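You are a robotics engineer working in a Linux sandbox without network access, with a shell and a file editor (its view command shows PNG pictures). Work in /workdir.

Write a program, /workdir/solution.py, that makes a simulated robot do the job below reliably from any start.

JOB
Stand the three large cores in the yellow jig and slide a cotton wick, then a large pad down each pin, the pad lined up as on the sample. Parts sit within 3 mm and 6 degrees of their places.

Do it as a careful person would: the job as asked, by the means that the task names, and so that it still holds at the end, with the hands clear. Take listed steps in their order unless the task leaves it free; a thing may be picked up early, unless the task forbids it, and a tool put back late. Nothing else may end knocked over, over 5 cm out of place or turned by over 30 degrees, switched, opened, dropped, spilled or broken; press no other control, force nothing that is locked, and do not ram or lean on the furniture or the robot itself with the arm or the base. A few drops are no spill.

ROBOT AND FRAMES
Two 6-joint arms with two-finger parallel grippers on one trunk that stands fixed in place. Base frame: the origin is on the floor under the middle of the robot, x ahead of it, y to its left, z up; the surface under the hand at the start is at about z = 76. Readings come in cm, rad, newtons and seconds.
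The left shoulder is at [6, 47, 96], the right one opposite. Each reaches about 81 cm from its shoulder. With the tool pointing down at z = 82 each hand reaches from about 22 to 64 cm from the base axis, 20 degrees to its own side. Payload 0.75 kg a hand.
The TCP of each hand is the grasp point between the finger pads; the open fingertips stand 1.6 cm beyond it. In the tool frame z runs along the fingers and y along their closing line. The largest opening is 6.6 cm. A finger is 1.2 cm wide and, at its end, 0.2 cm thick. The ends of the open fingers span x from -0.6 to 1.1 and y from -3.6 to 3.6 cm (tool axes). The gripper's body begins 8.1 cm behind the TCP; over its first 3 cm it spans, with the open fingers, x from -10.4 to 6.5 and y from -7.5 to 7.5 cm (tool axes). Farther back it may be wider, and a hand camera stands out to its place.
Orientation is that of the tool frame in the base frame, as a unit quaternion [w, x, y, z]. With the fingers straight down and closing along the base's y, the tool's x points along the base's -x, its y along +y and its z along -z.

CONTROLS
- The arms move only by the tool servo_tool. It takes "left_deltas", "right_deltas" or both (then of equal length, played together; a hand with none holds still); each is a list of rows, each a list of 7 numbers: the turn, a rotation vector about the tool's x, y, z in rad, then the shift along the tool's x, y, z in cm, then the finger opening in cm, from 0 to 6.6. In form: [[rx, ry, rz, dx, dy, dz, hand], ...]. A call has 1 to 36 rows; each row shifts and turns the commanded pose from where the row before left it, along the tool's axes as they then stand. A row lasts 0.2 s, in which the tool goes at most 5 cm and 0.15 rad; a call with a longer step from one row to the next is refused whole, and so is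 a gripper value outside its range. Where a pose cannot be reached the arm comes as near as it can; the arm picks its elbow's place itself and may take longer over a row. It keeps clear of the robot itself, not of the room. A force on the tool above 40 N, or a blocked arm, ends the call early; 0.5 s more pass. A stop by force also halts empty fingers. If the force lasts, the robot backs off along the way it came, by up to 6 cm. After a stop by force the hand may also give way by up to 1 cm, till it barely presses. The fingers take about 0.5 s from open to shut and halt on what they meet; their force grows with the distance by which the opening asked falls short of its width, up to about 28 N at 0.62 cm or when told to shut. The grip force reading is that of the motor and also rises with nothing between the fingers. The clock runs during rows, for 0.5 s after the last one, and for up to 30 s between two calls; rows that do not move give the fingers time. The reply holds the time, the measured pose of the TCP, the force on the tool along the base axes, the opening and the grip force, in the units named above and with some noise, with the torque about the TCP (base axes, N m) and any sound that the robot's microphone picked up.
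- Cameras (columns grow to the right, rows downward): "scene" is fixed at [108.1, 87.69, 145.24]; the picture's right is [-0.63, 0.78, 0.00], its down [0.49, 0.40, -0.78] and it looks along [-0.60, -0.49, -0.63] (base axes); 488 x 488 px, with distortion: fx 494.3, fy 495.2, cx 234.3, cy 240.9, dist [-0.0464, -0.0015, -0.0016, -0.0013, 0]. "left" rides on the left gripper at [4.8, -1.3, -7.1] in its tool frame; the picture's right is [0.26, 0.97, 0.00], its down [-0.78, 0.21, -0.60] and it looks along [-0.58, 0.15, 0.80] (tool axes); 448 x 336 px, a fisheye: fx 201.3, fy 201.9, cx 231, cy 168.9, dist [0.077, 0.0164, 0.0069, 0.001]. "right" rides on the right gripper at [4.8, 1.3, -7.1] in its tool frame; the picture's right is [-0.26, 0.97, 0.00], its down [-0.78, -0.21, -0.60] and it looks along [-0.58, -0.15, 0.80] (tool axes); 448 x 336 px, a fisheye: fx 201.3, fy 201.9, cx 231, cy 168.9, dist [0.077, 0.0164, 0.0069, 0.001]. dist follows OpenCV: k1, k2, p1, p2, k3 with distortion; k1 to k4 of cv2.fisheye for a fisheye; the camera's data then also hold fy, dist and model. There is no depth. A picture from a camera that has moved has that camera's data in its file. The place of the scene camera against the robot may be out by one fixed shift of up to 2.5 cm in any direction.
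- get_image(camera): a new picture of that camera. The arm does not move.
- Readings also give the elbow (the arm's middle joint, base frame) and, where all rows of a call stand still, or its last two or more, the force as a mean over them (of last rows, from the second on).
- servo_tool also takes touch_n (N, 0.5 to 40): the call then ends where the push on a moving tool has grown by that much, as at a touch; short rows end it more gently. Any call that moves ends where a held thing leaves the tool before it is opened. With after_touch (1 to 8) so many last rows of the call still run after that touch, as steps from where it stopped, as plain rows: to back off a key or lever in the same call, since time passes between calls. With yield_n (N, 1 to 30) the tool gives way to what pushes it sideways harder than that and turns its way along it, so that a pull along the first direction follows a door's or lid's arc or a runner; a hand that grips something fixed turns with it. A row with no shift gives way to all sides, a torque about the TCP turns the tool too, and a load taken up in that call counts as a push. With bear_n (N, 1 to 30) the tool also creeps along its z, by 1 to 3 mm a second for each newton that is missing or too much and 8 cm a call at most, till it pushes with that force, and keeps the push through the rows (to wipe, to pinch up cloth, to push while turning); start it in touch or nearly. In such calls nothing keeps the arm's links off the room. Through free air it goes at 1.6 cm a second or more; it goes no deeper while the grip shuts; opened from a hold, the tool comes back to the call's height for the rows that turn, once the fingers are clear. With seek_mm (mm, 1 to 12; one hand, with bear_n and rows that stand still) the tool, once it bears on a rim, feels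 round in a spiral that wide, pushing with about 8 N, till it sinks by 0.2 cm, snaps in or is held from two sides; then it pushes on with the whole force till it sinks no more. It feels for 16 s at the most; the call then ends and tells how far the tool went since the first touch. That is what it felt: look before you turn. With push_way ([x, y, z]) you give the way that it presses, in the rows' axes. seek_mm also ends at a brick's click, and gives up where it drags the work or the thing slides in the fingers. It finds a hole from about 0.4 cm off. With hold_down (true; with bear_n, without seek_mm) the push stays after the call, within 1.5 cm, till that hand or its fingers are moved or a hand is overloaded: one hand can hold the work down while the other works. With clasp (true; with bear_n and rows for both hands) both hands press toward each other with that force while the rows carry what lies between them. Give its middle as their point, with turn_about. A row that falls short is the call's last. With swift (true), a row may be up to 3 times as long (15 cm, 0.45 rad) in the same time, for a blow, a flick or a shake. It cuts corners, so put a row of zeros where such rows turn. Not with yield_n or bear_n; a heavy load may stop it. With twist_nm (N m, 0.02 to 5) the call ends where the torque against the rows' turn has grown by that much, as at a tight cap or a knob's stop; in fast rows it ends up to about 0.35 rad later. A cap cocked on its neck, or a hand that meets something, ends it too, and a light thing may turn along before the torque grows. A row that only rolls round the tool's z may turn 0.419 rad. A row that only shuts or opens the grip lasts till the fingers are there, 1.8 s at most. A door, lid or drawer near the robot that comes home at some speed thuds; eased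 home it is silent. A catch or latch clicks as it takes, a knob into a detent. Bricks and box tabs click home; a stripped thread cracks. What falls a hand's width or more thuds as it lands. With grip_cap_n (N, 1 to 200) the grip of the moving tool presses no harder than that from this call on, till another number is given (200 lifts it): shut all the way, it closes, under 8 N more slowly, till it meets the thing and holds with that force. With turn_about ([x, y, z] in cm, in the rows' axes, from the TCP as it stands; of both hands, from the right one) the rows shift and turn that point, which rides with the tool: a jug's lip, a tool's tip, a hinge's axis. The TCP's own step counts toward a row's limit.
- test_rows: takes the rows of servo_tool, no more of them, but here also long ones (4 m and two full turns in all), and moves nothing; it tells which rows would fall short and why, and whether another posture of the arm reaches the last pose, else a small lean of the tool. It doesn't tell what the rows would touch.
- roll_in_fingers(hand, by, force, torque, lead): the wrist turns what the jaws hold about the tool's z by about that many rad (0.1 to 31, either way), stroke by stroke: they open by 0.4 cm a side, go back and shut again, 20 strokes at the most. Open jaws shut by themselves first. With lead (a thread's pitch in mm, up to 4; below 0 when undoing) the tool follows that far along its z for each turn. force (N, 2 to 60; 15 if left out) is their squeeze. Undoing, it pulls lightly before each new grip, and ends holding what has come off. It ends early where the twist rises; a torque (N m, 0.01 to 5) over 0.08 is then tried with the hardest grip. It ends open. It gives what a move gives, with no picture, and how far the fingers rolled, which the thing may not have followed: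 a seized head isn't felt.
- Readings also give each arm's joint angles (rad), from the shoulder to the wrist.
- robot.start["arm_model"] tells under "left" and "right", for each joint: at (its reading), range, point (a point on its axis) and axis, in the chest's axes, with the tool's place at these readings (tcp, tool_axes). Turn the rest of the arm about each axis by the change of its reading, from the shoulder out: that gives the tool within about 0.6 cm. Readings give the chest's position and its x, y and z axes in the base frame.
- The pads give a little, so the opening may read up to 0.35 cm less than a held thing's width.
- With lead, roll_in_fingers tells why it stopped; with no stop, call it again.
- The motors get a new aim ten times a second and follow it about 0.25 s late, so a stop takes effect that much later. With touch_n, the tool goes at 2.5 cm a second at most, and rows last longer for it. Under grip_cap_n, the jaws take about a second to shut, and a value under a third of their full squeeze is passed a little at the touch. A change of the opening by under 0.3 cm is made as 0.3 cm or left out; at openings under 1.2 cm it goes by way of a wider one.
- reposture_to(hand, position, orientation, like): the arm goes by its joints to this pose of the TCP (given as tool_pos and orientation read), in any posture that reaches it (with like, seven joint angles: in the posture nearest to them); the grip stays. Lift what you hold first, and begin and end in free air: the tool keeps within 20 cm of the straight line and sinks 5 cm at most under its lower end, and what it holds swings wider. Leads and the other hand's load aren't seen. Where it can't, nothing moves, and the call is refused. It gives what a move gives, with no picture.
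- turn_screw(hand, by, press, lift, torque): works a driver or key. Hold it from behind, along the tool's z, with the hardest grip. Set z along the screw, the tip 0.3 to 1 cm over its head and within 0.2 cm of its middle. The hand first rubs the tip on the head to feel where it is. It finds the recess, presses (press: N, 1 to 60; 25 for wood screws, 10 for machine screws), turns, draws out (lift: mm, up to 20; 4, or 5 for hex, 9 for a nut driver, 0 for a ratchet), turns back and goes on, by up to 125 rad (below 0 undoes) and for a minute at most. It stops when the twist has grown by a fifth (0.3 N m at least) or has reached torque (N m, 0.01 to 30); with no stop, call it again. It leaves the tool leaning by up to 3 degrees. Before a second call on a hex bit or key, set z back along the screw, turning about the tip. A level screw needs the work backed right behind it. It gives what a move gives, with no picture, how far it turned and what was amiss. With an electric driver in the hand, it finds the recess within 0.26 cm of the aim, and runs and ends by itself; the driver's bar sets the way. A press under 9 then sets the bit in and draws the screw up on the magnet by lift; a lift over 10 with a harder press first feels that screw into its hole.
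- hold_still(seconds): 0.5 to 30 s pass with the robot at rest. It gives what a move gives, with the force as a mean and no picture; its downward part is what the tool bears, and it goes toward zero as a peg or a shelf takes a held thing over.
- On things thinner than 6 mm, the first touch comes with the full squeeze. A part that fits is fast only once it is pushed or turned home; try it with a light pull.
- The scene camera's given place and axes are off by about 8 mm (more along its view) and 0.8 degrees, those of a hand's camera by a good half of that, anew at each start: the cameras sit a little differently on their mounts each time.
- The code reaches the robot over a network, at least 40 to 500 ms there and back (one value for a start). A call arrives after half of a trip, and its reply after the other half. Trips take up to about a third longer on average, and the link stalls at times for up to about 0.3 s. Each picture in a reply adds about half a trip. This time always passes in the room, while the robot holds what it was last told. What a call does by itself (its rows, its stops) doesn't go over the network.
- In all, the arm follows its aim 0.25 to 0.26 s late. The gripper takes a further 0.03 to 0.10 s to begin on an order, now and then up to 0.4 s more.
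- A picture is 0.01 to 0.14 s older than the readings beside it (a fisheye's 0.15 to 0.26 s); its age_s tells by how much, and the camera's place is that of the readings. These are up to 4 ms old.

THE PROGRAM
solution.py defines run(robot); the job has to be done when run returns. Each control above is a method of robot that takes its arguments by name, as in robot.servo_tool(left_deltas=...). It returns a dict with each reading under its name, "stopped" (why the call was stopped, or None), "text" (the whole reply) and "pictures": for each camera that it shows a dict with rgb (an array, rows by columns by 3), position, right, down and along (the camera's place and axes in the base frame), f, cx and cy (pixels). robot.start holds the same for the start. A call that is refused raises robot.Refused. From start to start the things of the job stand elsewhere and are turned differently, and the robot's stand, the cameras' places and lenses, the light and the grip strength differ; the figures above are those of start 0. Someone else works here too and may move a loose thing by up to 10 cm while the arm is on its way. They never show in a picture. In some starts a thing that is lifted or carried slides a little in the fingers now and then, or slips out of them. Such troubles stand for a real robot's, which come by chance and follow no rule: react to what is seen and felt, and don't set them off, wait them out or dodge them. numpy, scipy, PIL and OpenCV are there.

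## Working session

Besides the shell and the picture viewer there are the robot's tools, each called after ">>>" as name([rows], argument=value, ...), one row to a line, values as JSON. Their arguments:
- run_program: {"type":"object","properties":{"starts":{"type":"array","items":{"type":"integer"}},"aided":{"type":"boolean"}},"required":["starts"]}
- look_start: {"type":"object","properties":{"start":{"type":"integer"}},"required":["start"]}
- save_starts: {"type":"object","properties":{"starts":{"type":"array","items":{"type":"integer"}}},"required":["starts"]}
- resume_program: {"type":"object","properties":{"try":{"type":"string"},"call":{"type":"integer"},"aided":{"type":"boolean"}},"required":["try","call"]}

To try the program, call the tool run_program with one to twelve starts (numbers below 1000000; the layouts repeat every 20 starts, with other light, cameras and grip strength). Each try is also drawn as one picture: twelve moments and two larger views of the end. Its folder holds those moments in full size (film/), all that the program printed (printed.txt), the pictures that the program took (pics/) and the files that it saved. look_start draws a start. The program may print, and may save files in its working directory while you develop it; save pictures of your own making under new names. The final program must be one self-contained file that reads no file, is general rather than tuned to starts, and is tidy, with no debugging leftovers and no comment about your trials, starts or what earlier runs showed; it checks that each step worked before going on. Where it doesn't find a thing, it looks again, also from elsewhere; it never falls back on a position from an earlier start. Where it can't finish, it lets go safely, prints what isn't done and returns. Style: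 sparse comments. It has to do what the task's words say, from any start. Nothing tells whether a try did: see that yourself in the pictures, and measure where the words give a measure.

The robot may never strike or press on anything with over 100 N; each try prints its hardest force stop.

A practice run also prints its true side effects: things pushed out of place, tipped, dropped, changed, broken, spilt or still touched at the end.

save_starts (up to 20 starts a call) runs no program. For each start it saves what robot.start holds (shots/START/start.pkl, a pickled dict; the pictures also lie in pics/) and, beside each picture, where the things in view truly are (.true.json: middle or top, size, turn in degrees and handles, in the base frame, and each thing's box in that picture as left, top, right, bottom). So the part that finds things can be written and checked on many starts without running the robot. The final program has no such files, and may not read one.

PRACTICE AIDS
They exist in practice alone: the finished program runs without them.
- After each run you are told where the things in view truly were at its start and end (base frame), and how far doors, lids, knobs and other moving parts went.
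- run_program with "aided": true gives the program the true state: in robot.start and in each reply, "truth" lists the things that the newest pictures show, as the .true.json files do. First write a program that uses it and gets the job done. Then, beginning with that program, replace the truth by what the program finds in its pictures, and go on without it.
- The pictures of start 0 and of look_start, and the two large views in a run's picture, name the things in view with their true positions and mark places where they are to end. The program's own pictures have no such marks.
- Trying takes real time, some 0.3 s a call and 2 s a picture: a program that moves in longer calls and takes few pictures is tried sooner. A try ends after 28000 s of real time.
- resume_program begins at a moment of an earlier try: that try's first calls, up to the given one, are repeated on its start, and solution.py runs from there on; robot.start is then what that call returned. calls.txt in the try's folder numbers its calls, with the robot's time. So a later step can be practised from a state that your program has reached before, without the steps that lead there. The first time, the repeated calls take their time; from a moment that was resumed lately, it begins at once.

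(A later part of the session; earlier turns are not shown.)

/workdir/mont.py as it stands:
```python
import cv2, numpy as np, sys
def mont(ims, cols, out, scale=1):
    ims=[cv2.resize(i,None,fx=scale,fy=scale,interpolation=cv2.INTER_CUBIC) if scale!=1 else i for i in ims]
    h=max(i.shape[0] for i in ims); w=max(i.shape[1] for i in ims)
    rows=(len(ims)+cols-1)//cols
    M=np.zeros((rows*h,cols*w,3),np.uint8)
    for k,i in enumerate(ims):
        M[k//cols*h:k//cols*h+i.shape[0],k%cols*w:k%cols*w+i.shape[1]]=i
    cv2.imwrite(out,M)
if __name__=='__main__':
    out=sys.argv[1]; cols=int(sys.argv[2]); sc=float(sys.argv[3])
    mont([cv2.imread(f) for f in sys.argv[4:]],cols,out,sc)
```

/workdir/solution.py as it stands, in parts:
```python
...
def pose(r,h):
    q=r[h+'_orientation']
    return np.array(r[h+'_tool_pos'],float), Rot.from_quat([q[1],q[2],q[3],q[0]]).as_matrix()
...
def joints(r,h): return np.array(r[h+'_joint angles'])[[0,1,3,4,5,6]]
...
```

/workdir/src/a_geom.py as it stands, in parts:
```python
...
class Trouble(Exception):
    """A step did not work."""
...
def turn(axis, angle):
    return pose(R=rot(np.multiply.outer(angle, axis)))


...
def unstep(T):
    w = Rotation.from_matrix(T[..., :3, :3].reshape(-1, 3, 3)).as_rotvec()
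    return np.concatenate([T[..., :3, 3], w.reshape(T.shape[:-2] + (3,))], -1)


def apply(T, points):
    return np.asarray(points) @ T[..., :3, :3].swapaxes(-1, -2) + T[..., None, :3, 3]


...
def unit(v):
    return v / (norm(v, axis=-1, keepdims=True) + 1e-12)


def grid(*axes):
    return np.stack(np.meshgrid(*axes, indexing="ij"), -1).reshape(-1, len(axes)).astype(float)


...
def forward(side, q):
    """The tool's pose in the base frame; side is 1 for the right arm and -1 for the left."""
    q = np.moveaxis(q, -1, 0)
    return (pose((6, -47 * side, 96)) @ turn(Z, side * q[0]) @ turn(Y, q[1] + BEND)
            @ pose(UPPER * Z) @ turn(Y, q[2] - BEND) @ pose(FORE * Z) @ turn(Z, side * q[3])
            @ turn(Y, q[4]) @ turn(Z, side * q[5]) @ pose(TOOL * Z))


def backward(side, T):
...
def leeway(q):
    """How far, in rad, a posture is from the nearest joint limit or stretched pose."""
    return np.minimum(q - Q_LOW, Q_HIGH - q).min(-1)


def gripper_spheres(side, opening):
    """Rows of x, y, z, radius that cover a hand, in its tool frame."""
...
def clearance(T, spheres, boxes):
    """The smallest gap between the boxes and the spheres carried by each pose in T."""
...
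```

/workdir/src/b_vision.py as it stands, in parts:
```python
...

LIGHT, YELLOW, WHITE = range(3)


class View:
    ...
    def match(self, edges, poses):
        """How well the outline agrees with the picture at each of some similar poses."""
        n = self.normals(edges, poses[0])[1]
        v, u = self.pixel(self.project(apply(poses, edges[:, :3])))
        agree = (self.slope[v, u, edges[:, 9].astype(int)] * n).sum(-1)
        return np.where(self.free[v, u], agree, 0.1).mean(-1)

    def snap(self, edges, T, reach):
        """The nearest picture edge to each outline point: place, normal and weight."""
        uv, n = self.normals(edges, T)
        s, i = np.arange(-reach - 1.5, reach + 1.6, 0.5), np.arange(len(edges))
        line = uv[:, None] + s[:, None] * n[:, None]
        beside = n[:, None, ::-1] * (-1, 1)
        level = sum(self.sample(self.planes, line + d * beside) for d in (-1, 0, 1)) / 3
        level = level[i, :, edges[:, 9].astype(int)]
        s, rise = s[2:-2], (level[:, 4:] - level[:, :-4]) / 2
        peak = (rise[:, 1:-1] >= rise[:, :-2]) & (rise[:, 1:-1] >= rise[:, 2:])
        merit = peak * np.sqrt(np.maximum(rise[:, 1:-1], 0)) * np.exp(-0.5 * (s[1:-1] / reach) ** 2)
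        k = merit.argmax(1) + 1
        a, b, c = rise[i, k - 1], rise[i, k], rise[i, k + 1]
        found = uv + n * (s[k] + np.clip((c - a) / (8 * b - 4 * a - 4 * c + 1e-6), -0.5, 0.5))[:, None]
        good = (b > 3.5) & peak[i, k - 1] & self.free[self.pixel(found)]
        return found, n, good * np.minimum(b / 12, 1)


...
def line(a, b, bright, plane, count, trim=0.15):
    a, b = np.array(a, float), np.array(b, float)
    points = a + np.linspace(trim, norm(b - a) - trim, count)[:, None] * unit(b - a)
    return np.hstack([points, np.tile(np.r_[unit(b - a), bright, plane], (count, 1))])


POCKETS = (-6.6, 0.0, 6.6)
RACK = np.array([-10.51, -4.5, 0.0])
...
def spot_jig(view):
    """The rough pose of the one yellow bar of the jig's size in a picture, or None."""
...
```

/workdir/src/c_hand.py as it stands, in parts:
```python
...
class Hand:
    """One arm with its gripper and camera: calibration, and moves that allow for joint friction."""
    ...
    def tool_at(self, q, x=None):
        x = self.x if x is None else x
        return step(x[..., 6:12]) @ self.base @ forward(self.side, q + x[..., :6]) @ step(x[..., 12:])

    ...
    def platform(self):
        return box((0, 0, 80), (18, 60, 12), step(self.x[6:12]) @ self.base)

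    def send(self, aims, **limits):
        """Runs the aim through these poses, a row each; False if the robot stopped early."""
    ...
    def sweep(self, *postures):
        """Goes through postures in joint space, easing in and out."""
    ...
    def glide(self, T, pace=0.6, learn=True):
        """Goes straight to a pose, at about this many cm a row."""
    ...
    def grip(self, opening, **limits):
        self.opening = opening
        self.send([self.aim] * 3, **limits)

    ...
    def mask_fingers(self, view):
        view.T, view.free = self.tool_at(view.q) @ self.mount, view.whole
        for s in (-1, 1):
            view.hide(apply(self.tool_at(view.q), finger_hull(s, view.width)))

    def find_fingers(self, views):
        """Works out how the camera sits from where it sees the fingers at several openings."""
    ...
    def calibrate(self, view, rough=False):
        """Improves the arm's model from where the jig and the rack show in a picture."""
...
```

View /workdir/v/a.png

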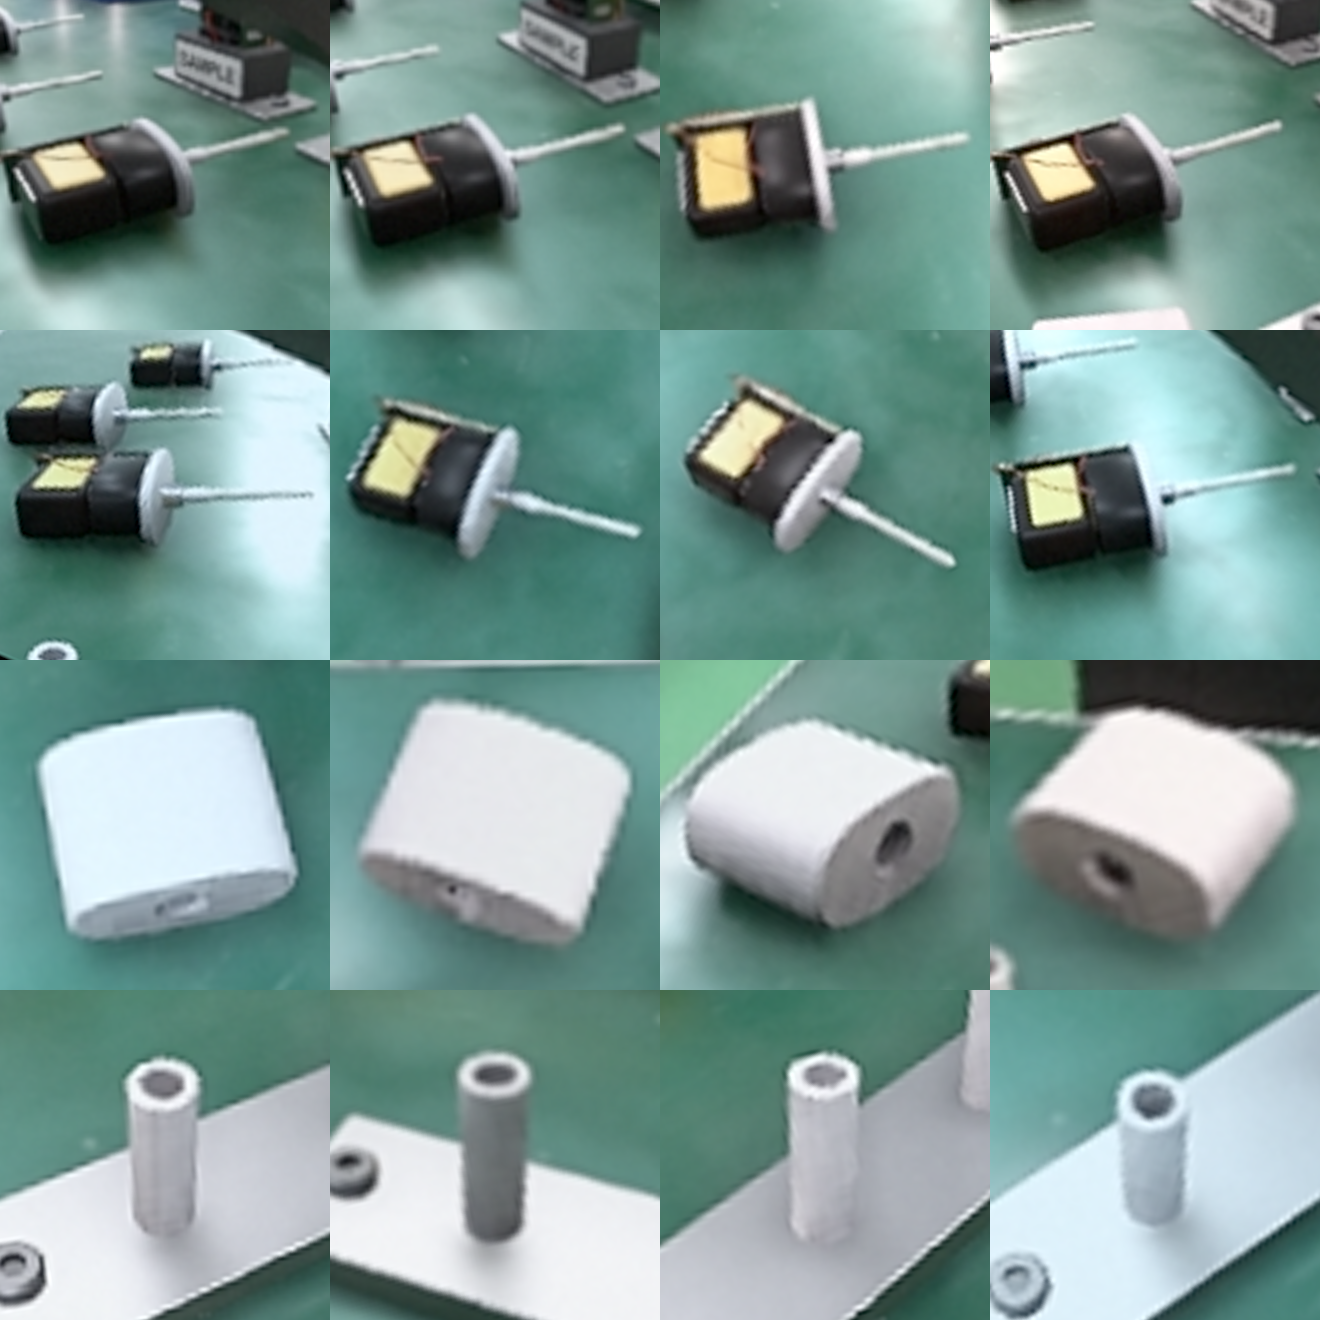

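```bash
cd /workdir && python3 - <<'E'
s=open('src/b_vision.py').read()
s=s.replace('''LIGHT, YELLOW, WHITE = range(3)
''','''LIGHT, YELLOW, WHITE, EITHER = range(4)  # EITHER is WHITE, with no side known to be brighter
''')
s=s.replace('''        agree = (self.slope[v, u, edges[:, 9].astype(int)] * n).sum(-1)
''','''        agree = (self.slope[v, u, np.minimum(edges[:, 9], WHITE).astype(int)] * n).sum(-1)
        agree = np.where(edges[:, 9] == EITHER, np.abs(agree), agree)
''')
s=s.replace('''        level = level[i, :, edges[:, 9].astype(int)]
        s, rise = s[2:-2], (level[:, 4:] - level[:, :-4]) / 2
''','''        level = level[i, :, np.minimum(edges[:, 9], WHITE).astype(int)]
        s, rise = s[2:-2], (level[:, 4:] - level[:, :-4]) / 2
        rise = np.where(edges[:, 9:] == EITHER, np.abs(rise), rise)
''')
s=s.replace('''POCKETS = (''','''def oval(a, b, power, count):
    """Points round a superellipse, and its outward normals there."""
    angle = (np.arange(count) + 0.5) * 2 * np.pi / count
    way = np.column_stack([np.cos(angle), np.sin(angle), 0 * angle])
    way /= norm(way, power, axis=1, keepdims=True)
    return way * (a, b, 0), unit(np.sign(way) * np.abs(way) ** (power - 1) / (a, b, 1))


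def rim(shape, z, sign, plane, count):
    points, out = oval(*shape, count)
    return np.column_stack([points + z * Z, np.cross(Z, out), -sign * out, np.full(count, plane)])


def flanks(shape, low, high, eye, sign, plane, count):
    """The two lines where an upright oval rod turns away from the eye."""
    points, out = oval(*shape, 180)
    front = ((eye - points) * out).sum(1) > 0
    return np.vstack([np.empty((0, 10))]
                     + [line(points[i] + low * Z, points[i] + high * Z, -sign * out[i], plane, count)
                        for i in np.flatnonzero(front != np.roll(front, 1))])


def cap(shape, z, up, eye, plane, count):
    """The part of a pale rod's end that stands against the background."""
    edges = rim(shape, z, 1, plane, count)
    front = ((eye - edges[:, :3]) * edges[:, 6:9]).sum(1) < 0
    shown = up * (eye[2] - z) > 0
    if not shown:
        edges[:, 6:9] = 0.3 * edges[:, 6:9] - up * Z
    return edges[front != shown]


DIM = dict(pa=2.2, pb=1.25, pn=2.5, pl=1.7, pbore=0.55, wr=0.4, wl=1.2, wbore=0.23, fa=2.25, fb=1.25, fn=2.3,
           f0=-0.4, f1=0.0, pin=0.15, tip=4.65, ba=1.9, bb=1.0, bn=2.3, lx0=-1.4, lx1=1.4, lz0=-4.05, lz1=-2.35, ly=0.8,
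           side=-1.8, sy=0.7, pcb=2.0, py=0.9)


def pad_outline(eye):
    g = DIM
    shape = (g["pa"], g["pb"], g["pn"])
    edges = [flanks(shape, -g["pl"], g["pl"], eye, 1, WHITE, 12)]
    for up in (-1, 1):
        edges.append(cap(shape, up * g["pl"], up, eye, WHITE, 40))
        if up * eye[2] > g["pl"] + 0.3 * norm(eye[:2]):
            edges.append(rim((g["pbore"], g["pbore"], 2), up * g["pl"], -1, EITHER, 12))
    return np.vstack(edges)


def wick_outline(eye):
    g = DIM
    shape = (g["wr"], g["wr"], 2)
    edges = [flanks(shape, -g["wl"], g["wl"], eye, 1, EITHER, 12)]
    for up in (-1, 1):
        edges.append(cap(shape, up * g["wl"], up, eye, EITHER, 16))
        if up * eye[2] > g["wl"] + 0.4 * norm(eye[:2]):
            edges.append(rim((g["wbore"], g["wbore"], 2), up * g["wl"], -1, WHITE, 10))
    return np.vstack(edges)


def core_outline(eye):
    g = DIM
    flange, pin = (g["fa"], g["fb"], g["fn"]), (g["pin"], g["pin"], 2)
    edges = [flanks(pin, 1.5, g["tip"] - 0.1, eye, 1, EITHER, 12),
             line(g["tip"] * Z - 0.1 * unit(np.cross(Z, eye)), g["tip"] * Z + 0.1 * unit(np.cross(Z, eye)), -Z, EITHER, 3, 0.05),
             cap(flange, g["f1"], 1, eye, WHITE, 40), cap(flange, g["f0"], -1, eye, WHITE, 40),
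             flanks((g["ba"], g["bb"], g["bn"]), -2.1, -0.7, eye, -1, LIGHT, 6)]
    if eye[1] > 0.25 * norm(eye):
        corners = np.array([[g["lx0"], g["ly"], g["lz0"]], [g["lx1"], g["ly"], g["lz0"]], [g["lx1"], g["ly"], g["lz1"]], [g["lx0"], g["ly"], g["lz1"]]])
        edges += [line(a, b, corners.mean(0) - (a + b) / 2, LIGHT, 8, 0.25) for a, b in zip(corners, np.roll(corners, 1, 0))]
    return np.vstack(edges)


POCKETS = (''')
open('src/b_vision.py','w').write(s)
E
cat > src/d_plan.py <<'E'

# ---------------------------------------------------------------- parts and plans

FLIP_Z, FLIP_X = turn(Z, np.array([0, np.pi])), turn(X, np.array([0, np.pi]))


def grasps(point, depth, angles):
    """Tool poses on a part: closing along its x, leaning from its axis, the camera on either side."""
    down = pose(R=np.column_stack([Y, X, -Z]))
    leaning = pose(point) @ turn(X, -np.array(angles) * DEG) @ down
    return (leaning[:, None] @ FLIP_Z @ pose((-0.3, 0, -depth))).reshape(-1, 4, 4)


class Kind:
    def __init__(self, name, outline, width, blocks, same, holds, lying, seat, travel):
        self.name, self.outline, self.width, self.blocks = name, outline, width, blocks
        self.same, self.holds = same.reshape(-1, 4, 4), holds
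        self.lying, self.seat, self.travel = lying, seat, travel
        self.spheres = np.vstack([grid(*(np.linspace(c - h, c + h, int(h * 1.5) + 2)
                                         for c, h in zip(*block)), [0]) for block in blocks])


CORE = Kind("core", core_outline, 4.5,
            [((0, 0, -2.3), (2, 0.9, 2.3)), ((0, 0, -0.2), (2.25, 1.25, 0.2)), ((0, 0, 2.3), (0.2, 0.2, 2.3))],
            FLIP_Z, grasps((0, 0, -0.2), 0.9, range(30, 151, 10)),
            pose(1.3 * Z) @ turn(X, 85 * DEG), 5.1, 3.6)
PAD = Kind("pad", pad_outline, 4.4, [((0, 0, 0), (2.2, 1.25, 1.7))],
           FLIP_Z[:, None] @ FLIP_X, grasps((0, 0, 0), 0.9, range(30, 91, 10)),
           pose(1.25 * Z) @ turn(X, 90 * DEG), 6.8, 5.6)
WICK = Kind("wick", wick_outline, 0.8, [((0, 0, 0), (0.4, 0.4, 1.2))],
            turn(Z, np.arange(0, 360, 15) * DEG)[:, None] @ FLIP_X, grasps((0, 0, 0.5), 1.1, range(20, 61, 10)),
            pose(0.4 * Z) @ turn(X, 90 * DEG), 6.3, 5.4)


class Part:
    def __init__(self, kind, T):
        self.kind, self.T = kind, T

    def boxes(self):
        return [box(*block, self.T) for block in self.kind.blocks]


PARKED = np.array([0.15, -0.3, 1.9, 0, 1.45, 0])


class Bench:
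    """The two hands, the parts, and the ways between them."""

    def __init__(self, robot):
        self.hands = [Hand(robot, "left"), Hand(robot, "right")]
        self.parts, self.held, self.in_hand = [], None, None

    def obstacles(self, hand, without=None):
        return FIXTURES + CLUTTER + [hand.platform()] + [
            b for part in self.parts if part not in (without, self.held) for b in part.boxes()]

    def body(self, hand):
        spheres = gripper_spheres(hand.side, hand.opening)
        if self.held is None:
            return spheres
        load = self.held.kind.spheres.copy()
        load[:, :3] = apply(self.in_hand, load[:, :3])
        return np.vstack([spheres, load])

    def travel(self, hand, q):
        """Takes a hand to a posture, raising it on the way as far as is needed."""
        for other in self.hands:
            if other is not hand and q is not PARKED and np.abs(other.q - PARKED).max() > 0.15:
                self.travel(other, PARKED)
        spheres, boxes = self.body(hand), self.obstacles(hand)
        ends = clearance(hand.tool_at(np.array([hand.q, q])), spheres, boxes)
        lifts = sorted(itertools.product((0, 0.08, 0.18, 0.32, 0.5), repeat=2), key=sum)
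        for lift, folded in itertools.product(lifts, (False, True)):
            knots = [hand.q, *(p - up * np.eye(6)[1] for p, up in zip((hand.q, q), lift)), q]
            if folded:
                knots.insert(2, np.r_[(hand.q[0] + q[0]) / 2, -0.1, 1.4, 0, 1.2, (hand.q[5] + q[5]) / 2])
            path = hand.tool_at(np.vstack([np.linspace(a, b, int(np.abs(b - a).max() / 0.05) + 2)
                                           for a, b in zip(knots, knots[1:])]))
            away = norm(path[:, None, :3, 3] - path[[0, -1], :3, 3], axis=-1)
            if np.all(clearance(path, spheres, boxes) > np.minimum((ends - 0.3 + 0.2 * away).min(1), 2)):
                return hand.sweep(*knots[1:])
        raise Trouble(f"no free way for the {hand.name} arm")

    def viewpoint(self, hand, target, distance, steep=(55, 70, 85), headings=range(0, 360, 20), near=None):
        """The handiest posture that shows a point beside the fingers, or None."""
        heading, slope, roll = grid(headings, steep, range(0, 360, 20)).T * DEG
        tools = (pose(target) @ turn(Z, heading) @ turn(Y, np.pi / 2 + slope) @ turn(Z, roll)
                 @ pose(-distance * Z) @ turn(X, -0.38) @ inv(hand.mount))
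        q = hand.joints(tools)
        room = leeway(q)
        cost = norm((q - (hand.q if near is None else near)) * (2, 2, 2, 1, 1, 0.6), axis=1)
        order = [i for i in np.argsort(cost - 3 * np.minimum(room, 0.3)) if room[i] > 0.03]
        spheres, boxes = self.body(hand), self.obstacles(hand)
        return next((q[i] for i in order if clearance(tools[i], spheres, boxes) > 2.5), None)

    def look(self, hand, target, distance, **how):
        q = self.viewpoint(hand, target, distance, **how)
        if q is None:
            return None
        self.travel(hand, q)
        return hand.picture()

    def get_bearings(self, hand):
        """Finds the jig and calibrates a hand; gives the pictures that this took."""
        for x, y in ((0, 0), (-6, -10), (-6, 10), (6, 0)):
            view = self.look(hand, (x, y, 0), 30, steep=(65, 80))
            jig = view and spot_jig(view)
            if jig is not None:
                break
        else:
            raise Trouble("the jig was not found")
        hand.base, views, s = inv(jig) @ hand.base, [view], -hand.side
        tour = [((-5, 0, 0), 22, 50, 0, 3.5, 0), ((-4, 12 * s, 0), 28, 75, -20, WIDE, 0),
                ((0, 0, 0), 19, 45, -60, 5, 0), ((-4, 14 * s, 0), 26, 80, -60, WIDE, -2.6),
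                ((-4, 0, 0), 20, 80, 0, WIDE, -2.6)]
        for target, distance, slope, heading, hand.opening, roll in tour:
            view = self.look(hand, target, distance, steep=(slope - 8, slope), near=np.r_[hand.q[:5], roll],
                             headings=s * heading + np.array([-20, 0, 20]))
            views += [view] if view else []
            if len(views) == 4 and view and hand.find_fingers(views).support < 0.5:
                raise Trouble(f"the {hand.name} camera does not show the fingers")
        for view in views:
            hand.mask_fingers(view)
            hand.calibrate(view, rough=True)
        return views

E
cat > dbg.py <<'E'


import pickle, time, traceback
np.set_printoptions(precision=3, suppress=True, linewidth=170)
LOG = []
_picture, _send, _read = Hand.picture, Hand.send, Hand.read
TRUTH = {}
def picture(self, *a, **k):
    got = {}
    real = self.robot.get_image
    class R:
        def get_image(_, camera):
            got['r'] = real(camera=camera); return got['r']
    robot, self.robot = self.robot, R()
    try: view = _picture(self, *a, **k)
    finally: self.robot = robot
    view.truth = got['r'].get('truth'); view.n = sum(e['k'] == 'pic' for e in LOG)
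    LOG.append(dict(k='pic', n=view.n, hand=self.name, pic=got['r']['pictures'][self.name], q=view.q, width=view.width, T=view.T, tool=self.tool,
                    x=self.x, base=self.base, mount=self.mount, truth=view.truth, t=NOW[0]))
    return view
NOW = [0]
def read(self, reply):
    _read(self, reply); NOW[0] = reply['time_s']; self.reply = reply
    if reply.get('stopped'): print('STOP', reply['time_s'], reply['stopped'])
    LOG.append(dict(k='read', hand=self.name, q=self.q, reply={k: v for k, v in reply.items() if k != 'pictures'}, aim=getattr(self, 'aim', None), lead=self.lead.copy()))
Hand.picture, Hand.read = picture, read
def note(**k): LOG.append(dict(k='note', t=NOW[0], **k))
_run = run
def run(robot):
    try: _run(robot)
    except Exception: print(traceback.format_exc()[-1500:])
    pickle.dump(LOG, open('log.pkl', 'wb'))
E
cat > build.sh <<'E'
#!/bin/bash
# build.sh [final | extra.py]
cd /workdir
if [ "$1" = final ]; then cat src/[a-y]_*.py > solution.py; else cat src/[a-y]_*.py $1 dbg.py > solution.py; fi
python3 -m py_compile solution.py && wc -l solution.py
E
chmod +x build.sh
cat > exp3.py <<'E'
def truth_pose(t,O):
    x=rot([0,0,t.get('yaw',0)*DEG])[:,0]; z=np.cross(x,Z)*np.sin(t.get('tilt',0)*DEG)+Z*np.cos(t.get('tilt',0)*DEG)
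    return pose(np.array(t['centre'])-O,np.stack([x,np.cross(z,x),z],1))
def err(h,T): d=unstep(inv(T)@h.tool); return np.r_[T[:3,:3]@d[:3],d[3:]/DEG].round(2)
def run(robot):
    b=Bench(robot); O=np.array([48.5,-2,76])
    for h in b.hands:
        vs=b.get_bearings(h); print(h.name,NOW,len(vs),len(h.sightings),h.x)
        if h.name=='right':
            T=pose((-10,-16,8))@turn(Z,.5)@turn(Y,135*DEG); b.travel(h,h.joints(T)); print('arrive',err(h,T))
            for d in([0,0,0],[0,0,-1],[0,0,-1],[.2,0,0],[-.1,0,0],[0,.1,0],[0,-.2,0],[0,0,-2],[0,0,3],[3,3,0]):
                T=pose(d)@T; out=[]
                for i in range(3):
                    h.glide(T); out.append(err(h,T)[:3])
                print(d,*out,err(h,T)[3:])
            print(h.lead*1e3)
            for i in range(3): h.read(robot.hold_still(seconds=3)); print('hold',err(h,T))
            h.grip(4); print(err(h,T)); h.grip(6.6); print(err(h,T))
E
./build.sh exp3.py
```

```text
775 solution.py
```

>>> run_program(starts=[3], aided=true)

```text
start 3: the program ran to its end; ended at 154 s after 64 calls; force stops 0; side effects: none; picture: runs/005_start3/film.png
truly, at the start (base frame, cm): large core middle [43.1, 29.3, 77.3], turned 83.0 degrees; cotton wick middle [38.0, -2.9, 77.8], turned -90.0 degrees; large pad middle [42.9, -19.4, 77.2], turned 56.0 degrees; large core middle [38.2, 18.5, 77.3], turned 79.0 degrees; cotton wick middle [38.0, -6.5, 77.8], turned -90.0 degrees; large pad middle [46.2, -26.2, 77.2], turned 76.0 degrees; large core middle [40.1, 9.0, 77.3], turned 80.0 degrees; cotton wick middle [38.0, -10.1, 77.8], turned -90.0 degrees; large pad middle [37.0, -27.9, 77.2], turned -14.0 degrees; bench scale tare button middle [57.4, 16.5, 77.9], slid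 to -0.0 (shut 0.0, open 0.2); batch card middle [61.0, 2.0, 76.1], turned -86.0 degrees; bench scale middle [66.0, 22.0, 76.9], turned -90.0 degrees; rubber stamp middle [73.0, 2.0, 79.9], turned -90.0 degrees
truly, at the end (base frame, cm): large core middle [43.1, 29.3, 77.3], turned 83.0 degrees; cotton wick middle [38.0, -2.9, 77.8], turned -90.0 degrees; large pad middle [42.9, -19.4, 77.2], turned 56.0 degrees; large core middle [38.2, 18.5, 77.3], turned 79.0 degrees; cotton wick middle [38.0, -6.5, 77.8], turned -90.0 degrees; large pad middle [46.2, -26.2, 77.2], turned 76.0 degrees; large core middle [40.1, 9.0, 77.3], turned 80.0 degrees; cotton wick middle [38.0, -10.1, 77.8], turned -90.0 degrees; large pad middle [37.0, -27.9, 77.2], turned -14.0 degrees; batch card middle [61.0, 2.0, 76.1], turned -86.0 degrees; ink pad middle [73.5, -10.0, 76.8], turned -90.0 degrees; sponge middle [73.0, -24.0, 77.6]; bench scale tare button middle [57.4, 16.5, 77.9], slid to -0.0 (shut 0.0, open 0.2); rubber stamp middle [73.0, 2.0, 79.9], turned -90.0 degrees; vaporiser core middle [62.5, 45.9, 77.2], turned 78.0 degrees; vaporiser core middle [61.3, 55.1, 77.2], turned 97.0 degrees
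truly, parts that move: bench scale tare button slides from 0 (shut) to 2 (open) mm: -0 at the start, -0 to -0 on the way, -0 at the end
left [30.6] 6 6 [ 0.014  0.006  0.    -0.001 -0.033  0.027 -0.374  0.554  0.228  0.    -0.001 -0.061 -0.02   0.032 -0.024  0.002 -0.001 -0.001]
right [72.2] 6 6 [ 0.001 -0.007 -0.004  0.006  0.009 -0.012 -0.708 -0.407 -0.455 -0.001  0.011 -0.003 -0.012  0.015  0.013 -0.001 -0.002 -0.   ]
arrive [-0.05 -0.02  0.4  -0.26 -0.27 -0.05]
[0, 0, 0] [0.11 0.17 0.29] [-0.16 -0.13 -0.17] [0.16 0.18 0.17] [-0.04 -0.19  0.18]
[0, 0, -1] [ 0.09 -0.08 -0.03] [0.01 0.12 0.49] [-0.02 -0.02  0.04] [ 0.04  0.04 -0.25]
[0, 0, -1] [ 0.06 -0.08  0.05] [-0.02  0.02  0.06] [-0.08  0.06 -0.  ] [-0.09  0.11 -0.21]
[0.2, 0, 0] [-0.15 -0.04 -0.25] [0.14 0.13 0.48] [-0.11 -0.02 -0.05] [-0.18  0.45 -0.05]
[-0.1, 0, 0] [ 0.01  0.12 -0.04] [ 0.19 -0.01  0.23] [ 0.05 -0.01  0.06] [ 0.04 -0.15  0.62]
[0, 0.1, 0] [ 0.04  0.06 -0.11] [-0.02 -0.05 -0.13] [0.04 0.06 0.13] [-0.14 -0.28 -0.07]
[0, -0.2, 0] [-0.04 -0.02  0.04] [-0.01 -0.04  0.05] [0.1  0.01 0.08] [-0.05 -0.2  -0.27]
[0, 0, -2] [-0.05  0.09 -0.03] [0.   0.16 0.09] [ 0.15 -0.1  -0.  ] [ 0.2   0.1  -0.12]
[0, 0, 3] [-0.02 -0.16 -0.02] [-0.08  0.    0.  ] [-0.03  0.08  0.06] [-0.11 -0.06 -0.29]
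[3, 3, 0] [ 0.03 -0.   -0.  ] [0.09 0.   0.04] [ 0.04 -0.08  0.01] [ 0.2  -0.01  0.48]
[[  1.849   9.111   7.375  19.661   6.947  20.892]
 [  2.204 -11.332  -0.891 -24.933   2.435 -17.761]]
hold [ 0.04 -0.08  0.03  0.2  -0.04  0.42]
hold [ 0.04 -0.08  0.04  0.25 -0.09  0.39]
hold [ 0.04 -0.06  0.05  0.18 -0.06  0.24]
[ 0.04 -0.05  0.05  0.17 -0.07  0.3 ]
[ 0.05 -0.04  0.06  0.16 -0.1   0.19]
```

```bash
cd /workdir && cat > t.py <<'E'
exec(open('dev.py').read())
np.set_printoptions(precision=1)
L=[e for e in pickle.load(open('runs/005_start3/log.pkl','rb')) if e['k']=='read' and e['hand']=='right']
for a,b in zip(L[-37:],L[-36:]):
    tgt=backward(1,b['aim'])-b['lead'].mean(0); want=tgt-a['q']; lead=np.where(want>0,b['lead'][0],b['lead'][1])
    print(b['reply']['time_s'],' | '.join('%5.1f %5.1f %5.1f'%(want[j]*1e3,(want[j]+lead[j])*1e3,(b['q']-a['q'])[j]*1e3) for j in range(6)))
E
python3 t.py
```

```text
85.7 -23.0 -26.0 -24.1 |  -8.7 -34.7 -22.3 |  53.1  63.1  57.4 | -166.3 -172.3 -165.8 | -25.8 -30.8 -31.0 | 461.4 469.4 457.0
87.3   1.1   4.1   1.7 |  13.6  19.6   9.5 |  -4.2 -14.2  -7.6 |  -0.4  -6.4  -3.0 |   5.2  10.2   5.4 |   4.4  12.4  10.0
89.0  -0.6  -3.6  -0.6 |   4.1  13.5   4.2 |   3.4  13.4   8.2 |   2.6   8.6   1.8 |  -0.3  -5.3  -2.5 |  -5.6 -13.6   2.0
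90.7   0.0   2.6   0.2 |  -0.1 -26.1  -0.1 |  -4.8 -12.1 -12.4 |   0.8   7.4  12.0 |   2.3   7.1  -0.1 |  -7.6 -20.4 -17.0
92.6  -0.4  -3.3  -2.5 |  32.4  41.6  34.0 |   9.7  15.8   9.0 | -94.2 -100.2 -92.9 |  23.8  30.5  25.4 |  96.4  99.9  97.0
94.3   2.2   4.7   2.0 |  -1.6 -27.6 -14.9 |   0.7   7.4   1.4 |  -1.3  -8.4  -1.0 |  -1.6  -6.6  -7.5 |  -0.6  -8.6   2.0
95.9   0.1   2.8   0.6 |  13.3  21.3  11.3 |  -0.7  -3.2  -0.2 |  -0.4  -7.7   6.9 |   5.9  11.3   4.8 |  -2.6 -10.6 -14.0
97.7  -0.7  -1.9  -2.3 |  35.1  44.7  32.9 |   0.3   6.5  -0.5 | -78.2 -85.6 -64.9 |  24.1  30.4  21.5 |  86.4  89.4  77.0
99.4   1.7   4.3   3.7 |   2.2  13.6   0.6 |   0.8   7.0   0.6 | -13.3 -25.5  -3.2 |   2.6  10.9   3.0 |   9.4  17.2   3.0
101.0  -2.0  -1.9  -0.0 |   1.6  14.3   0.9 |   0.2   6.6   0.1 | -10.1 -27.1  -6.0 |  -0.4  -0.7  -2.8 |   6.4  19.0   0.0
102.7  -6.9  -8.4  -5.3 |   3.1  16.4   7.4 |  -4.9  -7.8  -3.2 |  -8.0 -28.3  -7.9 |  -1.2  -1.5  -2.1 |   5.9  23.4  11.0
104.3  -1.6  -4.4  -0.7 |  -4.3 -25.5 -14.0 |  -1.7  -5.9  -2.4 |  -0.1 -20.5   1.0 |   1.0   9.0   4.5 |  -5.1  -8.3  -7.0
106.0  -0.9  -4.4  -2.1 |   9.7  19.5   7.4 |   0.7   7.0   0.9 |  -1.1 -21.4   3.9 |  -3.5  -3.0 -13.7 |   1.9  15.3  -5.0
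107.6   3.6   4.7   4.2 |   1.0  12.6   3.5 |   2.3   8.5  -1.2 |  -3.0 -27.3  -4.7 |  12.0  17.2   9.2 |   7.1  25.3   8.0
109.2  -0.6  -3.2  -4.6 |  -2.5 -18.9  -6.1 |   3.5  12.5   2.7 |   1.7   8.3  -9.2 |   2.8  10.3   4.8 |  -0.9  -2.5  14.0
111.0   4.0   4.6   3.3 |   3.6  13.1   2.8 |   0.8  10.4   0.9 |  10.9  22.3   9.2 |  -2.0   3.3  -0.1 | -14.9 -16.5  -3.0
112.7   2.9   4.1   3.4 |   2.2  12.3   6.9 |  -2.9  -6.6  -6.8 |   8.6  21.4  11.8 |  -2.1   1.6  -2.8 | -17.1 -23.6 -16.0
114.3  -0.5   0.2   0.9 |  -4.7 -18.2  -1.5 |   3.8  13.4   4.0 |  -3.2 -26.1   5.1 |   0.6   6.5   3.6 |  -1.1  -8.5  -9.0
116.0  -1.4  -1.8  -1.8 |  -3.2 -19.4  -5.4 |  -0.1  -0.8   0.3 |  -8.3 -36.0 -19.0 |  -3.0   1.3  -1.2 |   7.9  25.3  16.0
117.6  -4.0  -4.1  -6.2 |  -0.6 -15.0  -2.7 |   5.2  14.6   9.4 |  -3.1 -26.0 -28.0 |  -1.2   1.6  -0.6 |   2.4  15.1  23.0
119.3   2.2   2.9   0.3 |   2.1   8.5   0.1 |  -4.2  -4.9  -1.4 |  24.9  35.2  11.9 |  -0.7   1.7  -0.0 | -20.6 -28.0 -12.0
121.1   1.8   4.1  -0.6 |   2.0  10.1   1.6 |  -2.8  -5.7  -3.8 |  13.0  28.0   4.1 |  -0.6   1.7   0.2 |  -8.6 -20.8  -7.0
123.3   1.9   6.0   5.5 |  68.3  76.7  69.8 |  -1.3  -3.4  -3.5 | -102.9 -121.1 -93.0 |  48.5  54.4  48.1 | 117.9 125.8 110.0
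125.0  -3.6  -1.9  -0.8 |  -1.5 -14.2  -1.7 |   2.2   8.3  -0.0 | -10.0 -32.9 -10.2 |   0.4   6.6   1.8 |   7.9  20.6   8.0
126.6  -2.8  -3.4  -6.7 |   0.2   7.4   0.7 |   2.2  10.1  -0.5 |   0.2  20.1   7.2 |  -1.4   0.9  -4.6 |  -0.1 -13.6 -12.0
129.3   4.7   6.0   4.0 | -101.4 -114.0 -103.2 |   4.2  14.3   7.4 | 175.6 195.4 184.9 | -69.5 -64.6 -68.1 | -182.3 -195.8 -188.0
130.9   0.7   2.6   2.1 |   1.8   9.0   0.3 |  -3.1  -3.5  -1.6 |  -9.3 -32.1  -7.0 |  -1.3   2.5  -2.2 |   5.7  18.3   0.0
132.6  -1.4   1.1   0.2 |   1.5   9.8   0.1 |  -1.6  -3.2  -2.1 |  -2.4 -27.0  -2.0 |   0.9   7.1  -0.0 |   5.7  22.8   1.0
135.6  -7.8  -6.5  -8.9 |  85.5  94.9  85.9 | -164.2 -165.4 -163.5 | 200.8 215.9 187.0 | -49.3 -44.9 -49.1 | -211.0 -219.9 -190.0
137.2   1.1   1.9   0.3 |  -0.4 -11.5   0.3 |  -0.7  -2.5  -1.8 |  13.7  33.6   8.0 |  -0.3   4.0   1.8 | -21.0 -34.7 -16.0
138.8   0.8   2.3   0.3 |  -0.7 -12.4  -1.1 |   1.1   8.6   1.3 |   5.7  30.2  13.9 |  -2.1   2.1   0.1 |  -5.0 -22.8  -5.0
142.7   0.3   2.2   0.2 |   0.3   9.4  -0.4 |  -0.1  -1.0   0.3 |  -5.8 -30.7  -0.9 |  -1.4   1.1   0.4 |  -0.0 -17.8   0.0
146.5   0.1   2.0   0.6 |   0.6   9.8  -0.0 |  -0.5  -1.4   0.3 |  -4.9 -29.9  -0.0 |  -1.8   0.7   1.8 |  -0.0 -17.8   0.0
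150.3  -0.4   1.8  -0.3 |   0.7   9.8  -0.2 |  -0.8  -1.6  -0.5 |  -4.9 -29.9  -0.0 |  -3.5  -1.1  -1.8 |  -0.0 -17.8  -3.0
151.9  -0.1   2.1   0.1 |   0.9  10.0   0.1 |  -0.2  -1.1  -0.2 |  -4.9 -29.8  -0.0 |  -1.7   0.7  -0.0 |   3.0  23.9   1.0
153.6  -0.2   2.0  -0.1 |   0.8   9.9   0.0 |  -0.0  -0.9  -0.2 |  -4.9 -29.8  -2.0 |  -1.7   0.7   0.1 |   2.0  22.9   0.0
```

```bash
cd /workdir && cat > exp4.py <<'E'
def run(robot):
    b=Bench(robot); h=b.hands[0]
    for T in (pose((3,0,14))@turn(Y,135*DEG)@turn(Z,np.pi), pose((-12,18,14))@turn(Z,-.9)@turn(Y,140*DEG)):
        q=h.joints(T); print(q); b.travel(h,q); a=backward(h.side,h.aim)
        for n,d in((14,1),(30,-1),(30,1)):
            for i in range(n):
                a=a+d*np.array([.5,1.5,1,1.5,.7,1.5])/1000; h.send([forward(h.side,a)]); note(a=a,q=h.q,raw=h.reply['left_joint angles'])
E
./build.sh exp4.py
```

```text
764 solution.py
```

>>> run_program(starts=[3])

```text
start 3: the program ran to its end; ended at 174 s after 151 calls; force stops 0; side effects: none; picture: runs/006_start3/film.png
truly, at the start (base frame, cm): large core middle [43.1, 29.3, 77.3], turned 83.0 degrees; cotton wick middle [38.0, -2.9, 77.8], turned -90.0 degrees; large pad middle [42.9, -19.4, 77.2], turned 56.0 degrees; large core middle [38.2, 18.5, 77.3], turned 79.0 degrees; cotton wick middle [38.0, -6.5, 77.8], turned -90.0 degrees; large pad middle [46.2, -26.2, 77.2], turned 76.0 degrees; large core middle [40.1, 9.0, 77.3], turned 80.0 degrees; cotton wick middle [38.0, -10.1, 77.8], turned -90.0 degrees; large pad middle [37.0, -27.9, 77.2], turned -14.0 degrees; bench scale tare button middle [57.4, 16.5, 77.9], slid to -0.0 (shut 0.0, open 0.2); batch card middle [61.0, 2.0, 76.1], turned -86.0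 degrees; bench scale middle [66.0, 22.0, 76.9], turned -90.0 degrees; rubber stamp middle [73.0, 2.0, 79.9], turned -90.0 degrees
truly, at the end (base frame, cm): large core middle [43.1, 29.3, 77.3], turned 83.0 degrees; cotton wick middle [38.0, -2.9, 77.8], turned -90.0 degrees; large pad middle [42.9, -19.4, 77.2], turned 56.0 degrees; large core middle [38.2, 18.5, 77.3], turned 79.0 degrees; cotton wick middle [38.0, -6.5, 77.8], turned -90.0 degrees; large pad middle [46.2, -26.2, 77.2], turned 76.0 degrees; large core middle [40.1, 9.0, 77.3], turned 80.0 degrees; cotton wick middle [38.0, -10.1, 77.8], turned -90.0 degrees; large pad middle [37.0, -27.9, 77.2], turned -14.0 degrees; bench scale tare button middle [57.4, 16.5, 77.9], slid to -0.0 (shut 0.0, open 0.2); batch card middle [61.0, 2.0, 76.1], turned -86.0 degrees; bench scale middle [66.0, 22.0, 76.9], turned -90.0 degrees; vaporiser core middle [60.8, 41.3, 77.2], turned -86.0 degrees; vaporiser core middle [62.5, 45.9, 77.2], turned 78.0 degrees; rubber stamp middle [73.0, 2.0, 79.9], turned -90.0 degrees; vaporiser core middle [60.6, 50.3, 77.2], turned 82.0 degrees
truly, parts that move: bench scale tare button slides from 0 (shut) to 2 (open) mm: -0 at the start, -0 to -0 on the way, -0 at the end
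[ 0.99   0.878  0.908 -0.771  1.012 -1.843]
[ 0.71   0.036  2.285  0.749  0.179 -0.887]
```

```bash
cd /workdir && cat > t.py <<'E'
exec(open('dev.py').read())
L=[e for e in pickle.load(open(sorted(glob.glob('runs/*/log.pkl'))[-1],'rb')) if e['k']=='note']
ims=[]
for S in(L[:74],L[74:]):
    a=np.array([e['a'] for e in S]); q=np.array([e['q'] for e in S]); raw=np.delete(np.array([e['raw'] for e in S]),2,1)
    for j in range(6):
        im=np.full((300,400,3),255,np.uint8); c=(a[:,j].max()+a[:,j].min())/2; sc=130/max(np.abs(a[:,j]-c).max(),np.abs(q[:,j]-c).max())
        for k in range(-40,41,5): cv2.line(im,(0,int(150-k*1e-3*sc)),(400,int(150-k*1e-3*sc)),(220,220,220),1)
        for v,col in((a,(0,0,0)),(raw,(0,180,0)),(q,(0,0,255))):
            for i in range(74): cv2.circle(im,(10+i*5,int(150-(v[i,j]-c)*sc)),2,col,-1)
        ims.append(im)
mont(ims,3,'v/a.png'); print(L[1]['t']-L[0]['t'])
E
python3 t.py
```

```text
1.0
```

View /workdir/v/a.png

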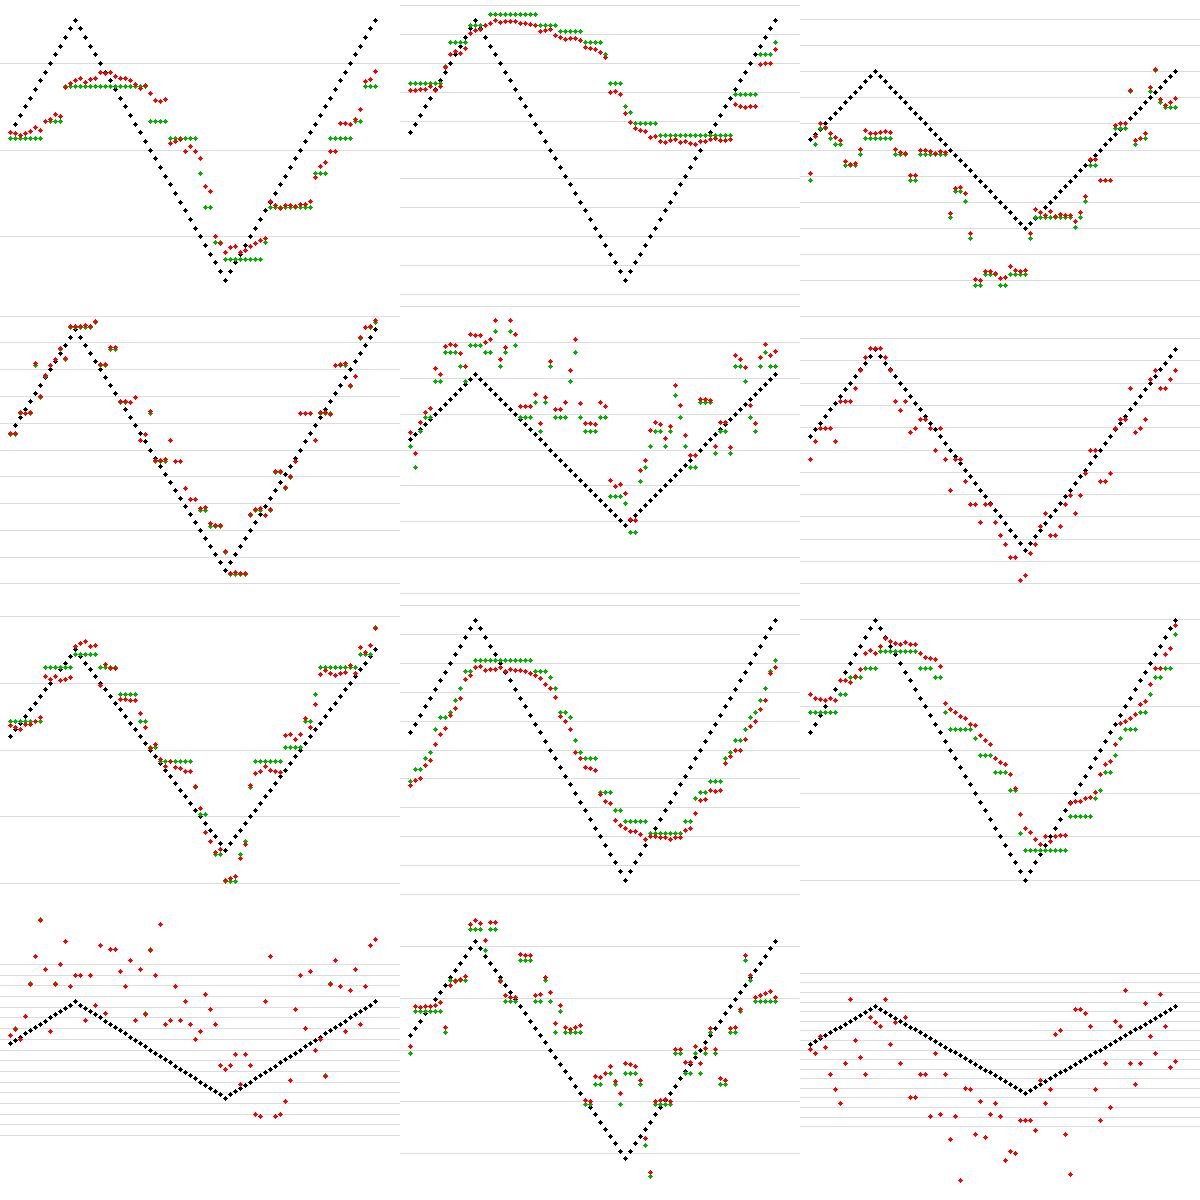

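```bash
cd /workdir && cat > exp4.py <<'E'
def run(robot):
    b=Bench(robot); h=b.hands[0]
    T=pose((-12,18,14))@turn(Z,-.9)@turn(Y,140*DEG)
    q=h.joints(T); b.travel(h,q)
    Zr=[0,0,0,0,0,0,6.6]
    def mv(d): return [0,0,0,0,0,d,6.6]
    tests={'zero':(lambda s:[Zr],{}),'zero3':(lambda s:[Zr]*3,{}),'tiny':(lambda s:[mv(.001*s)],{}),'small':(lambda s:[mv(.05*s)],{}),'small+2':(lambda s:[mv(.05*s),Zr,Zr],{}),
      'small+6':(lambda s:[mv(.05*s)]+[Zr]*6,{}),'backforth':(lambda s:[mv(.05),mv(-.05)]*3,{}),'touch':(lambda s:[mv(.05*s)],{'touch_n':20})}
    for name,(f,k) in tests.items():
        Q=[];P=[]
        for i in range(14):
            h.read(robot.servo_tool(left_deltas=f(1 if i%2 else -1),**k)); Q.append(h.q); P.append(unstep(inv(T)@h.tool))
        print(name,np.std(Q,0)*1e3,np.std(P,0)*[10,10,10,1e3,1e3,1e3],(np.array(Q)[:,3]*1e3).round().astype(int))
E
./build.sh exp4.py
```

```text
770 solution.py
```

>>> run_program(starts=[3], aided=true)

```text
start 3: the program ran to its end; ended at 168 s after 114 calls; force stops 0; side effects: none; picture: runs/007_start3/film.png
truly, at the start (base frame, cm): large core middle [43.1, 29.3, 77.3], turned 83.0 degrees; cotton wick middle [38.0, -2.9, 77.8], turned -90.0 degrees; large pad middle [42.9, -19.4, 77.2], turned 56.0 degrees; large core middle [38.2, 18.5, 77.3], turned 79.0 degrees; cotton wick middle [38.0, -6.5, 77.8], turned -90.0 degrees; large pad middle [46.2, -26.2, 77.2], turned 76.0 degrees; large core middle [40.1, 9.0, 77.3], turned 80.0 degrees; cotton wick middle [38.0, -10.1, 77.8], turned -90.0 degrees; large pad middle [37.0, -27.9, 77.2], turned -14.0 degrees; bench scale tare button middle [57.4, 16.5, 77.9], slid to -0.0 (shut 0.0, open 0.2); batch card middle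 [61.0, 2.0, 76.1], turned -86.0 degrees; bench scale middle [66.0, 22.0, 76.9], turned -90.0 degrees; rubber stamp middle [73.0, 2.0, 79.9], turned -90.0 degrees
truly, at the end (base frame, cm): large core middle [43.1, 29.3, 77.3], turned 83.0 degrees; cotton wick middle [38.0, -2.9, 77.8], turned -90.0 degrees; large pad middle [42.9, -19.4, 77.2], turned 56.0 degrees; large core middle [38.2, 18.5, 77.3], turned 79.0 degrees; cotton wick middle [38.0, -6.5, 77.8], turned -90.0 degrees; large pad middle [46.2, -26.2, 77.2], turned 76.0 degrees; large core middle [40.1, 9.0, 77.3], turned 80.0 degrees; cotton wick middle [38.0, -10.1, 77.8], turned -90.0 degrees; large pad middle [37.0, -27.9, 77.2], turned -14.0 degrees; bench scale tare button middle [57.4, 16.5, 77.9], slid to -0.0 (shut 0.0, open 0.2); batch card middle [61.0, 2.0, 76.1], turned -86.0 degrees; bench scale middle [66.0, 22.0, 76.9], turned -90.0 degrees; vaporiser core middle [60.8, 41.3, 77.2], turned -86.0 degrees; vaporiser core middle [62.5, 45.9, 77.2], turned 78.0 degrees; rubber stamp middle [73.0, 2.0, 79.9], turned -90.0 degrees; vaporiser core middle [60.6, 50.3, 77.2], turned 82.0 degrees
truly, parts that move: bench scale tare button slides from 0 (shut) to 2 (open) mm: -0 at the start, -0 to -0 on the way, -0 at the end
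zero [0.233 0.133 0.553 0.866 0.512 0.   ] [0.235 0.059 0.041 0.27  0.479 0.927] [761 761 761 761 763 763 763 763 763 763 763 763 763 763]
zero3 [0.177 0.144 0.188 0.01  0.101 0.   ] [0.114 0.096 0.049 0.219 0.308 0.103] [763 763 763 763 763 763 763 763 763 763 763 763 763 763]
tiny [0.006 0.177 0.066 0.003 0.026 0.   ] [0.031 0.001 0.048 0.028 0.128 0.02 ] [763 763 763 763 763 763 763 763 763 763 763 763 763 763]
small [0.204 0.135 0.397 4.693 0.08  4.611] [0.216 0.108 0.034 0.519 0.694 1.306] [763 764 770 770 770 770 777 775 763 763 763 771 773 773]
small+2 [0.269 0.357 0.364 2.783 0.164 3.09 ] [0.236 0.058 0.105 0.28  0.564 1.177] [773 773 773 773 773 773 773 775 775 775 775 775 773 784]
small+6 [0.122 0.29  0.712 6.337 0.171 6.33 ] [0.279 0.16  0.056 0.667 0.887 1.02 ] [784 784 784 768 766 768 768 770 770 778 778 778 778 773]
backforth [0.253 0.343 0.328 2.453 0.953 2.576] [0.152 0.051 0.097 0.452 0.633 0.643] [777 777 773 773 773 775 777 777 777 777 777 777 780 782]
touch [0.256 0.171 0.575 2.646 0.596 2.752] [0.275 0.067 0.032 0.502 0.677 2.246] [780 780 780 780 780 782 782 780 775 782 782 782 773 782]
```

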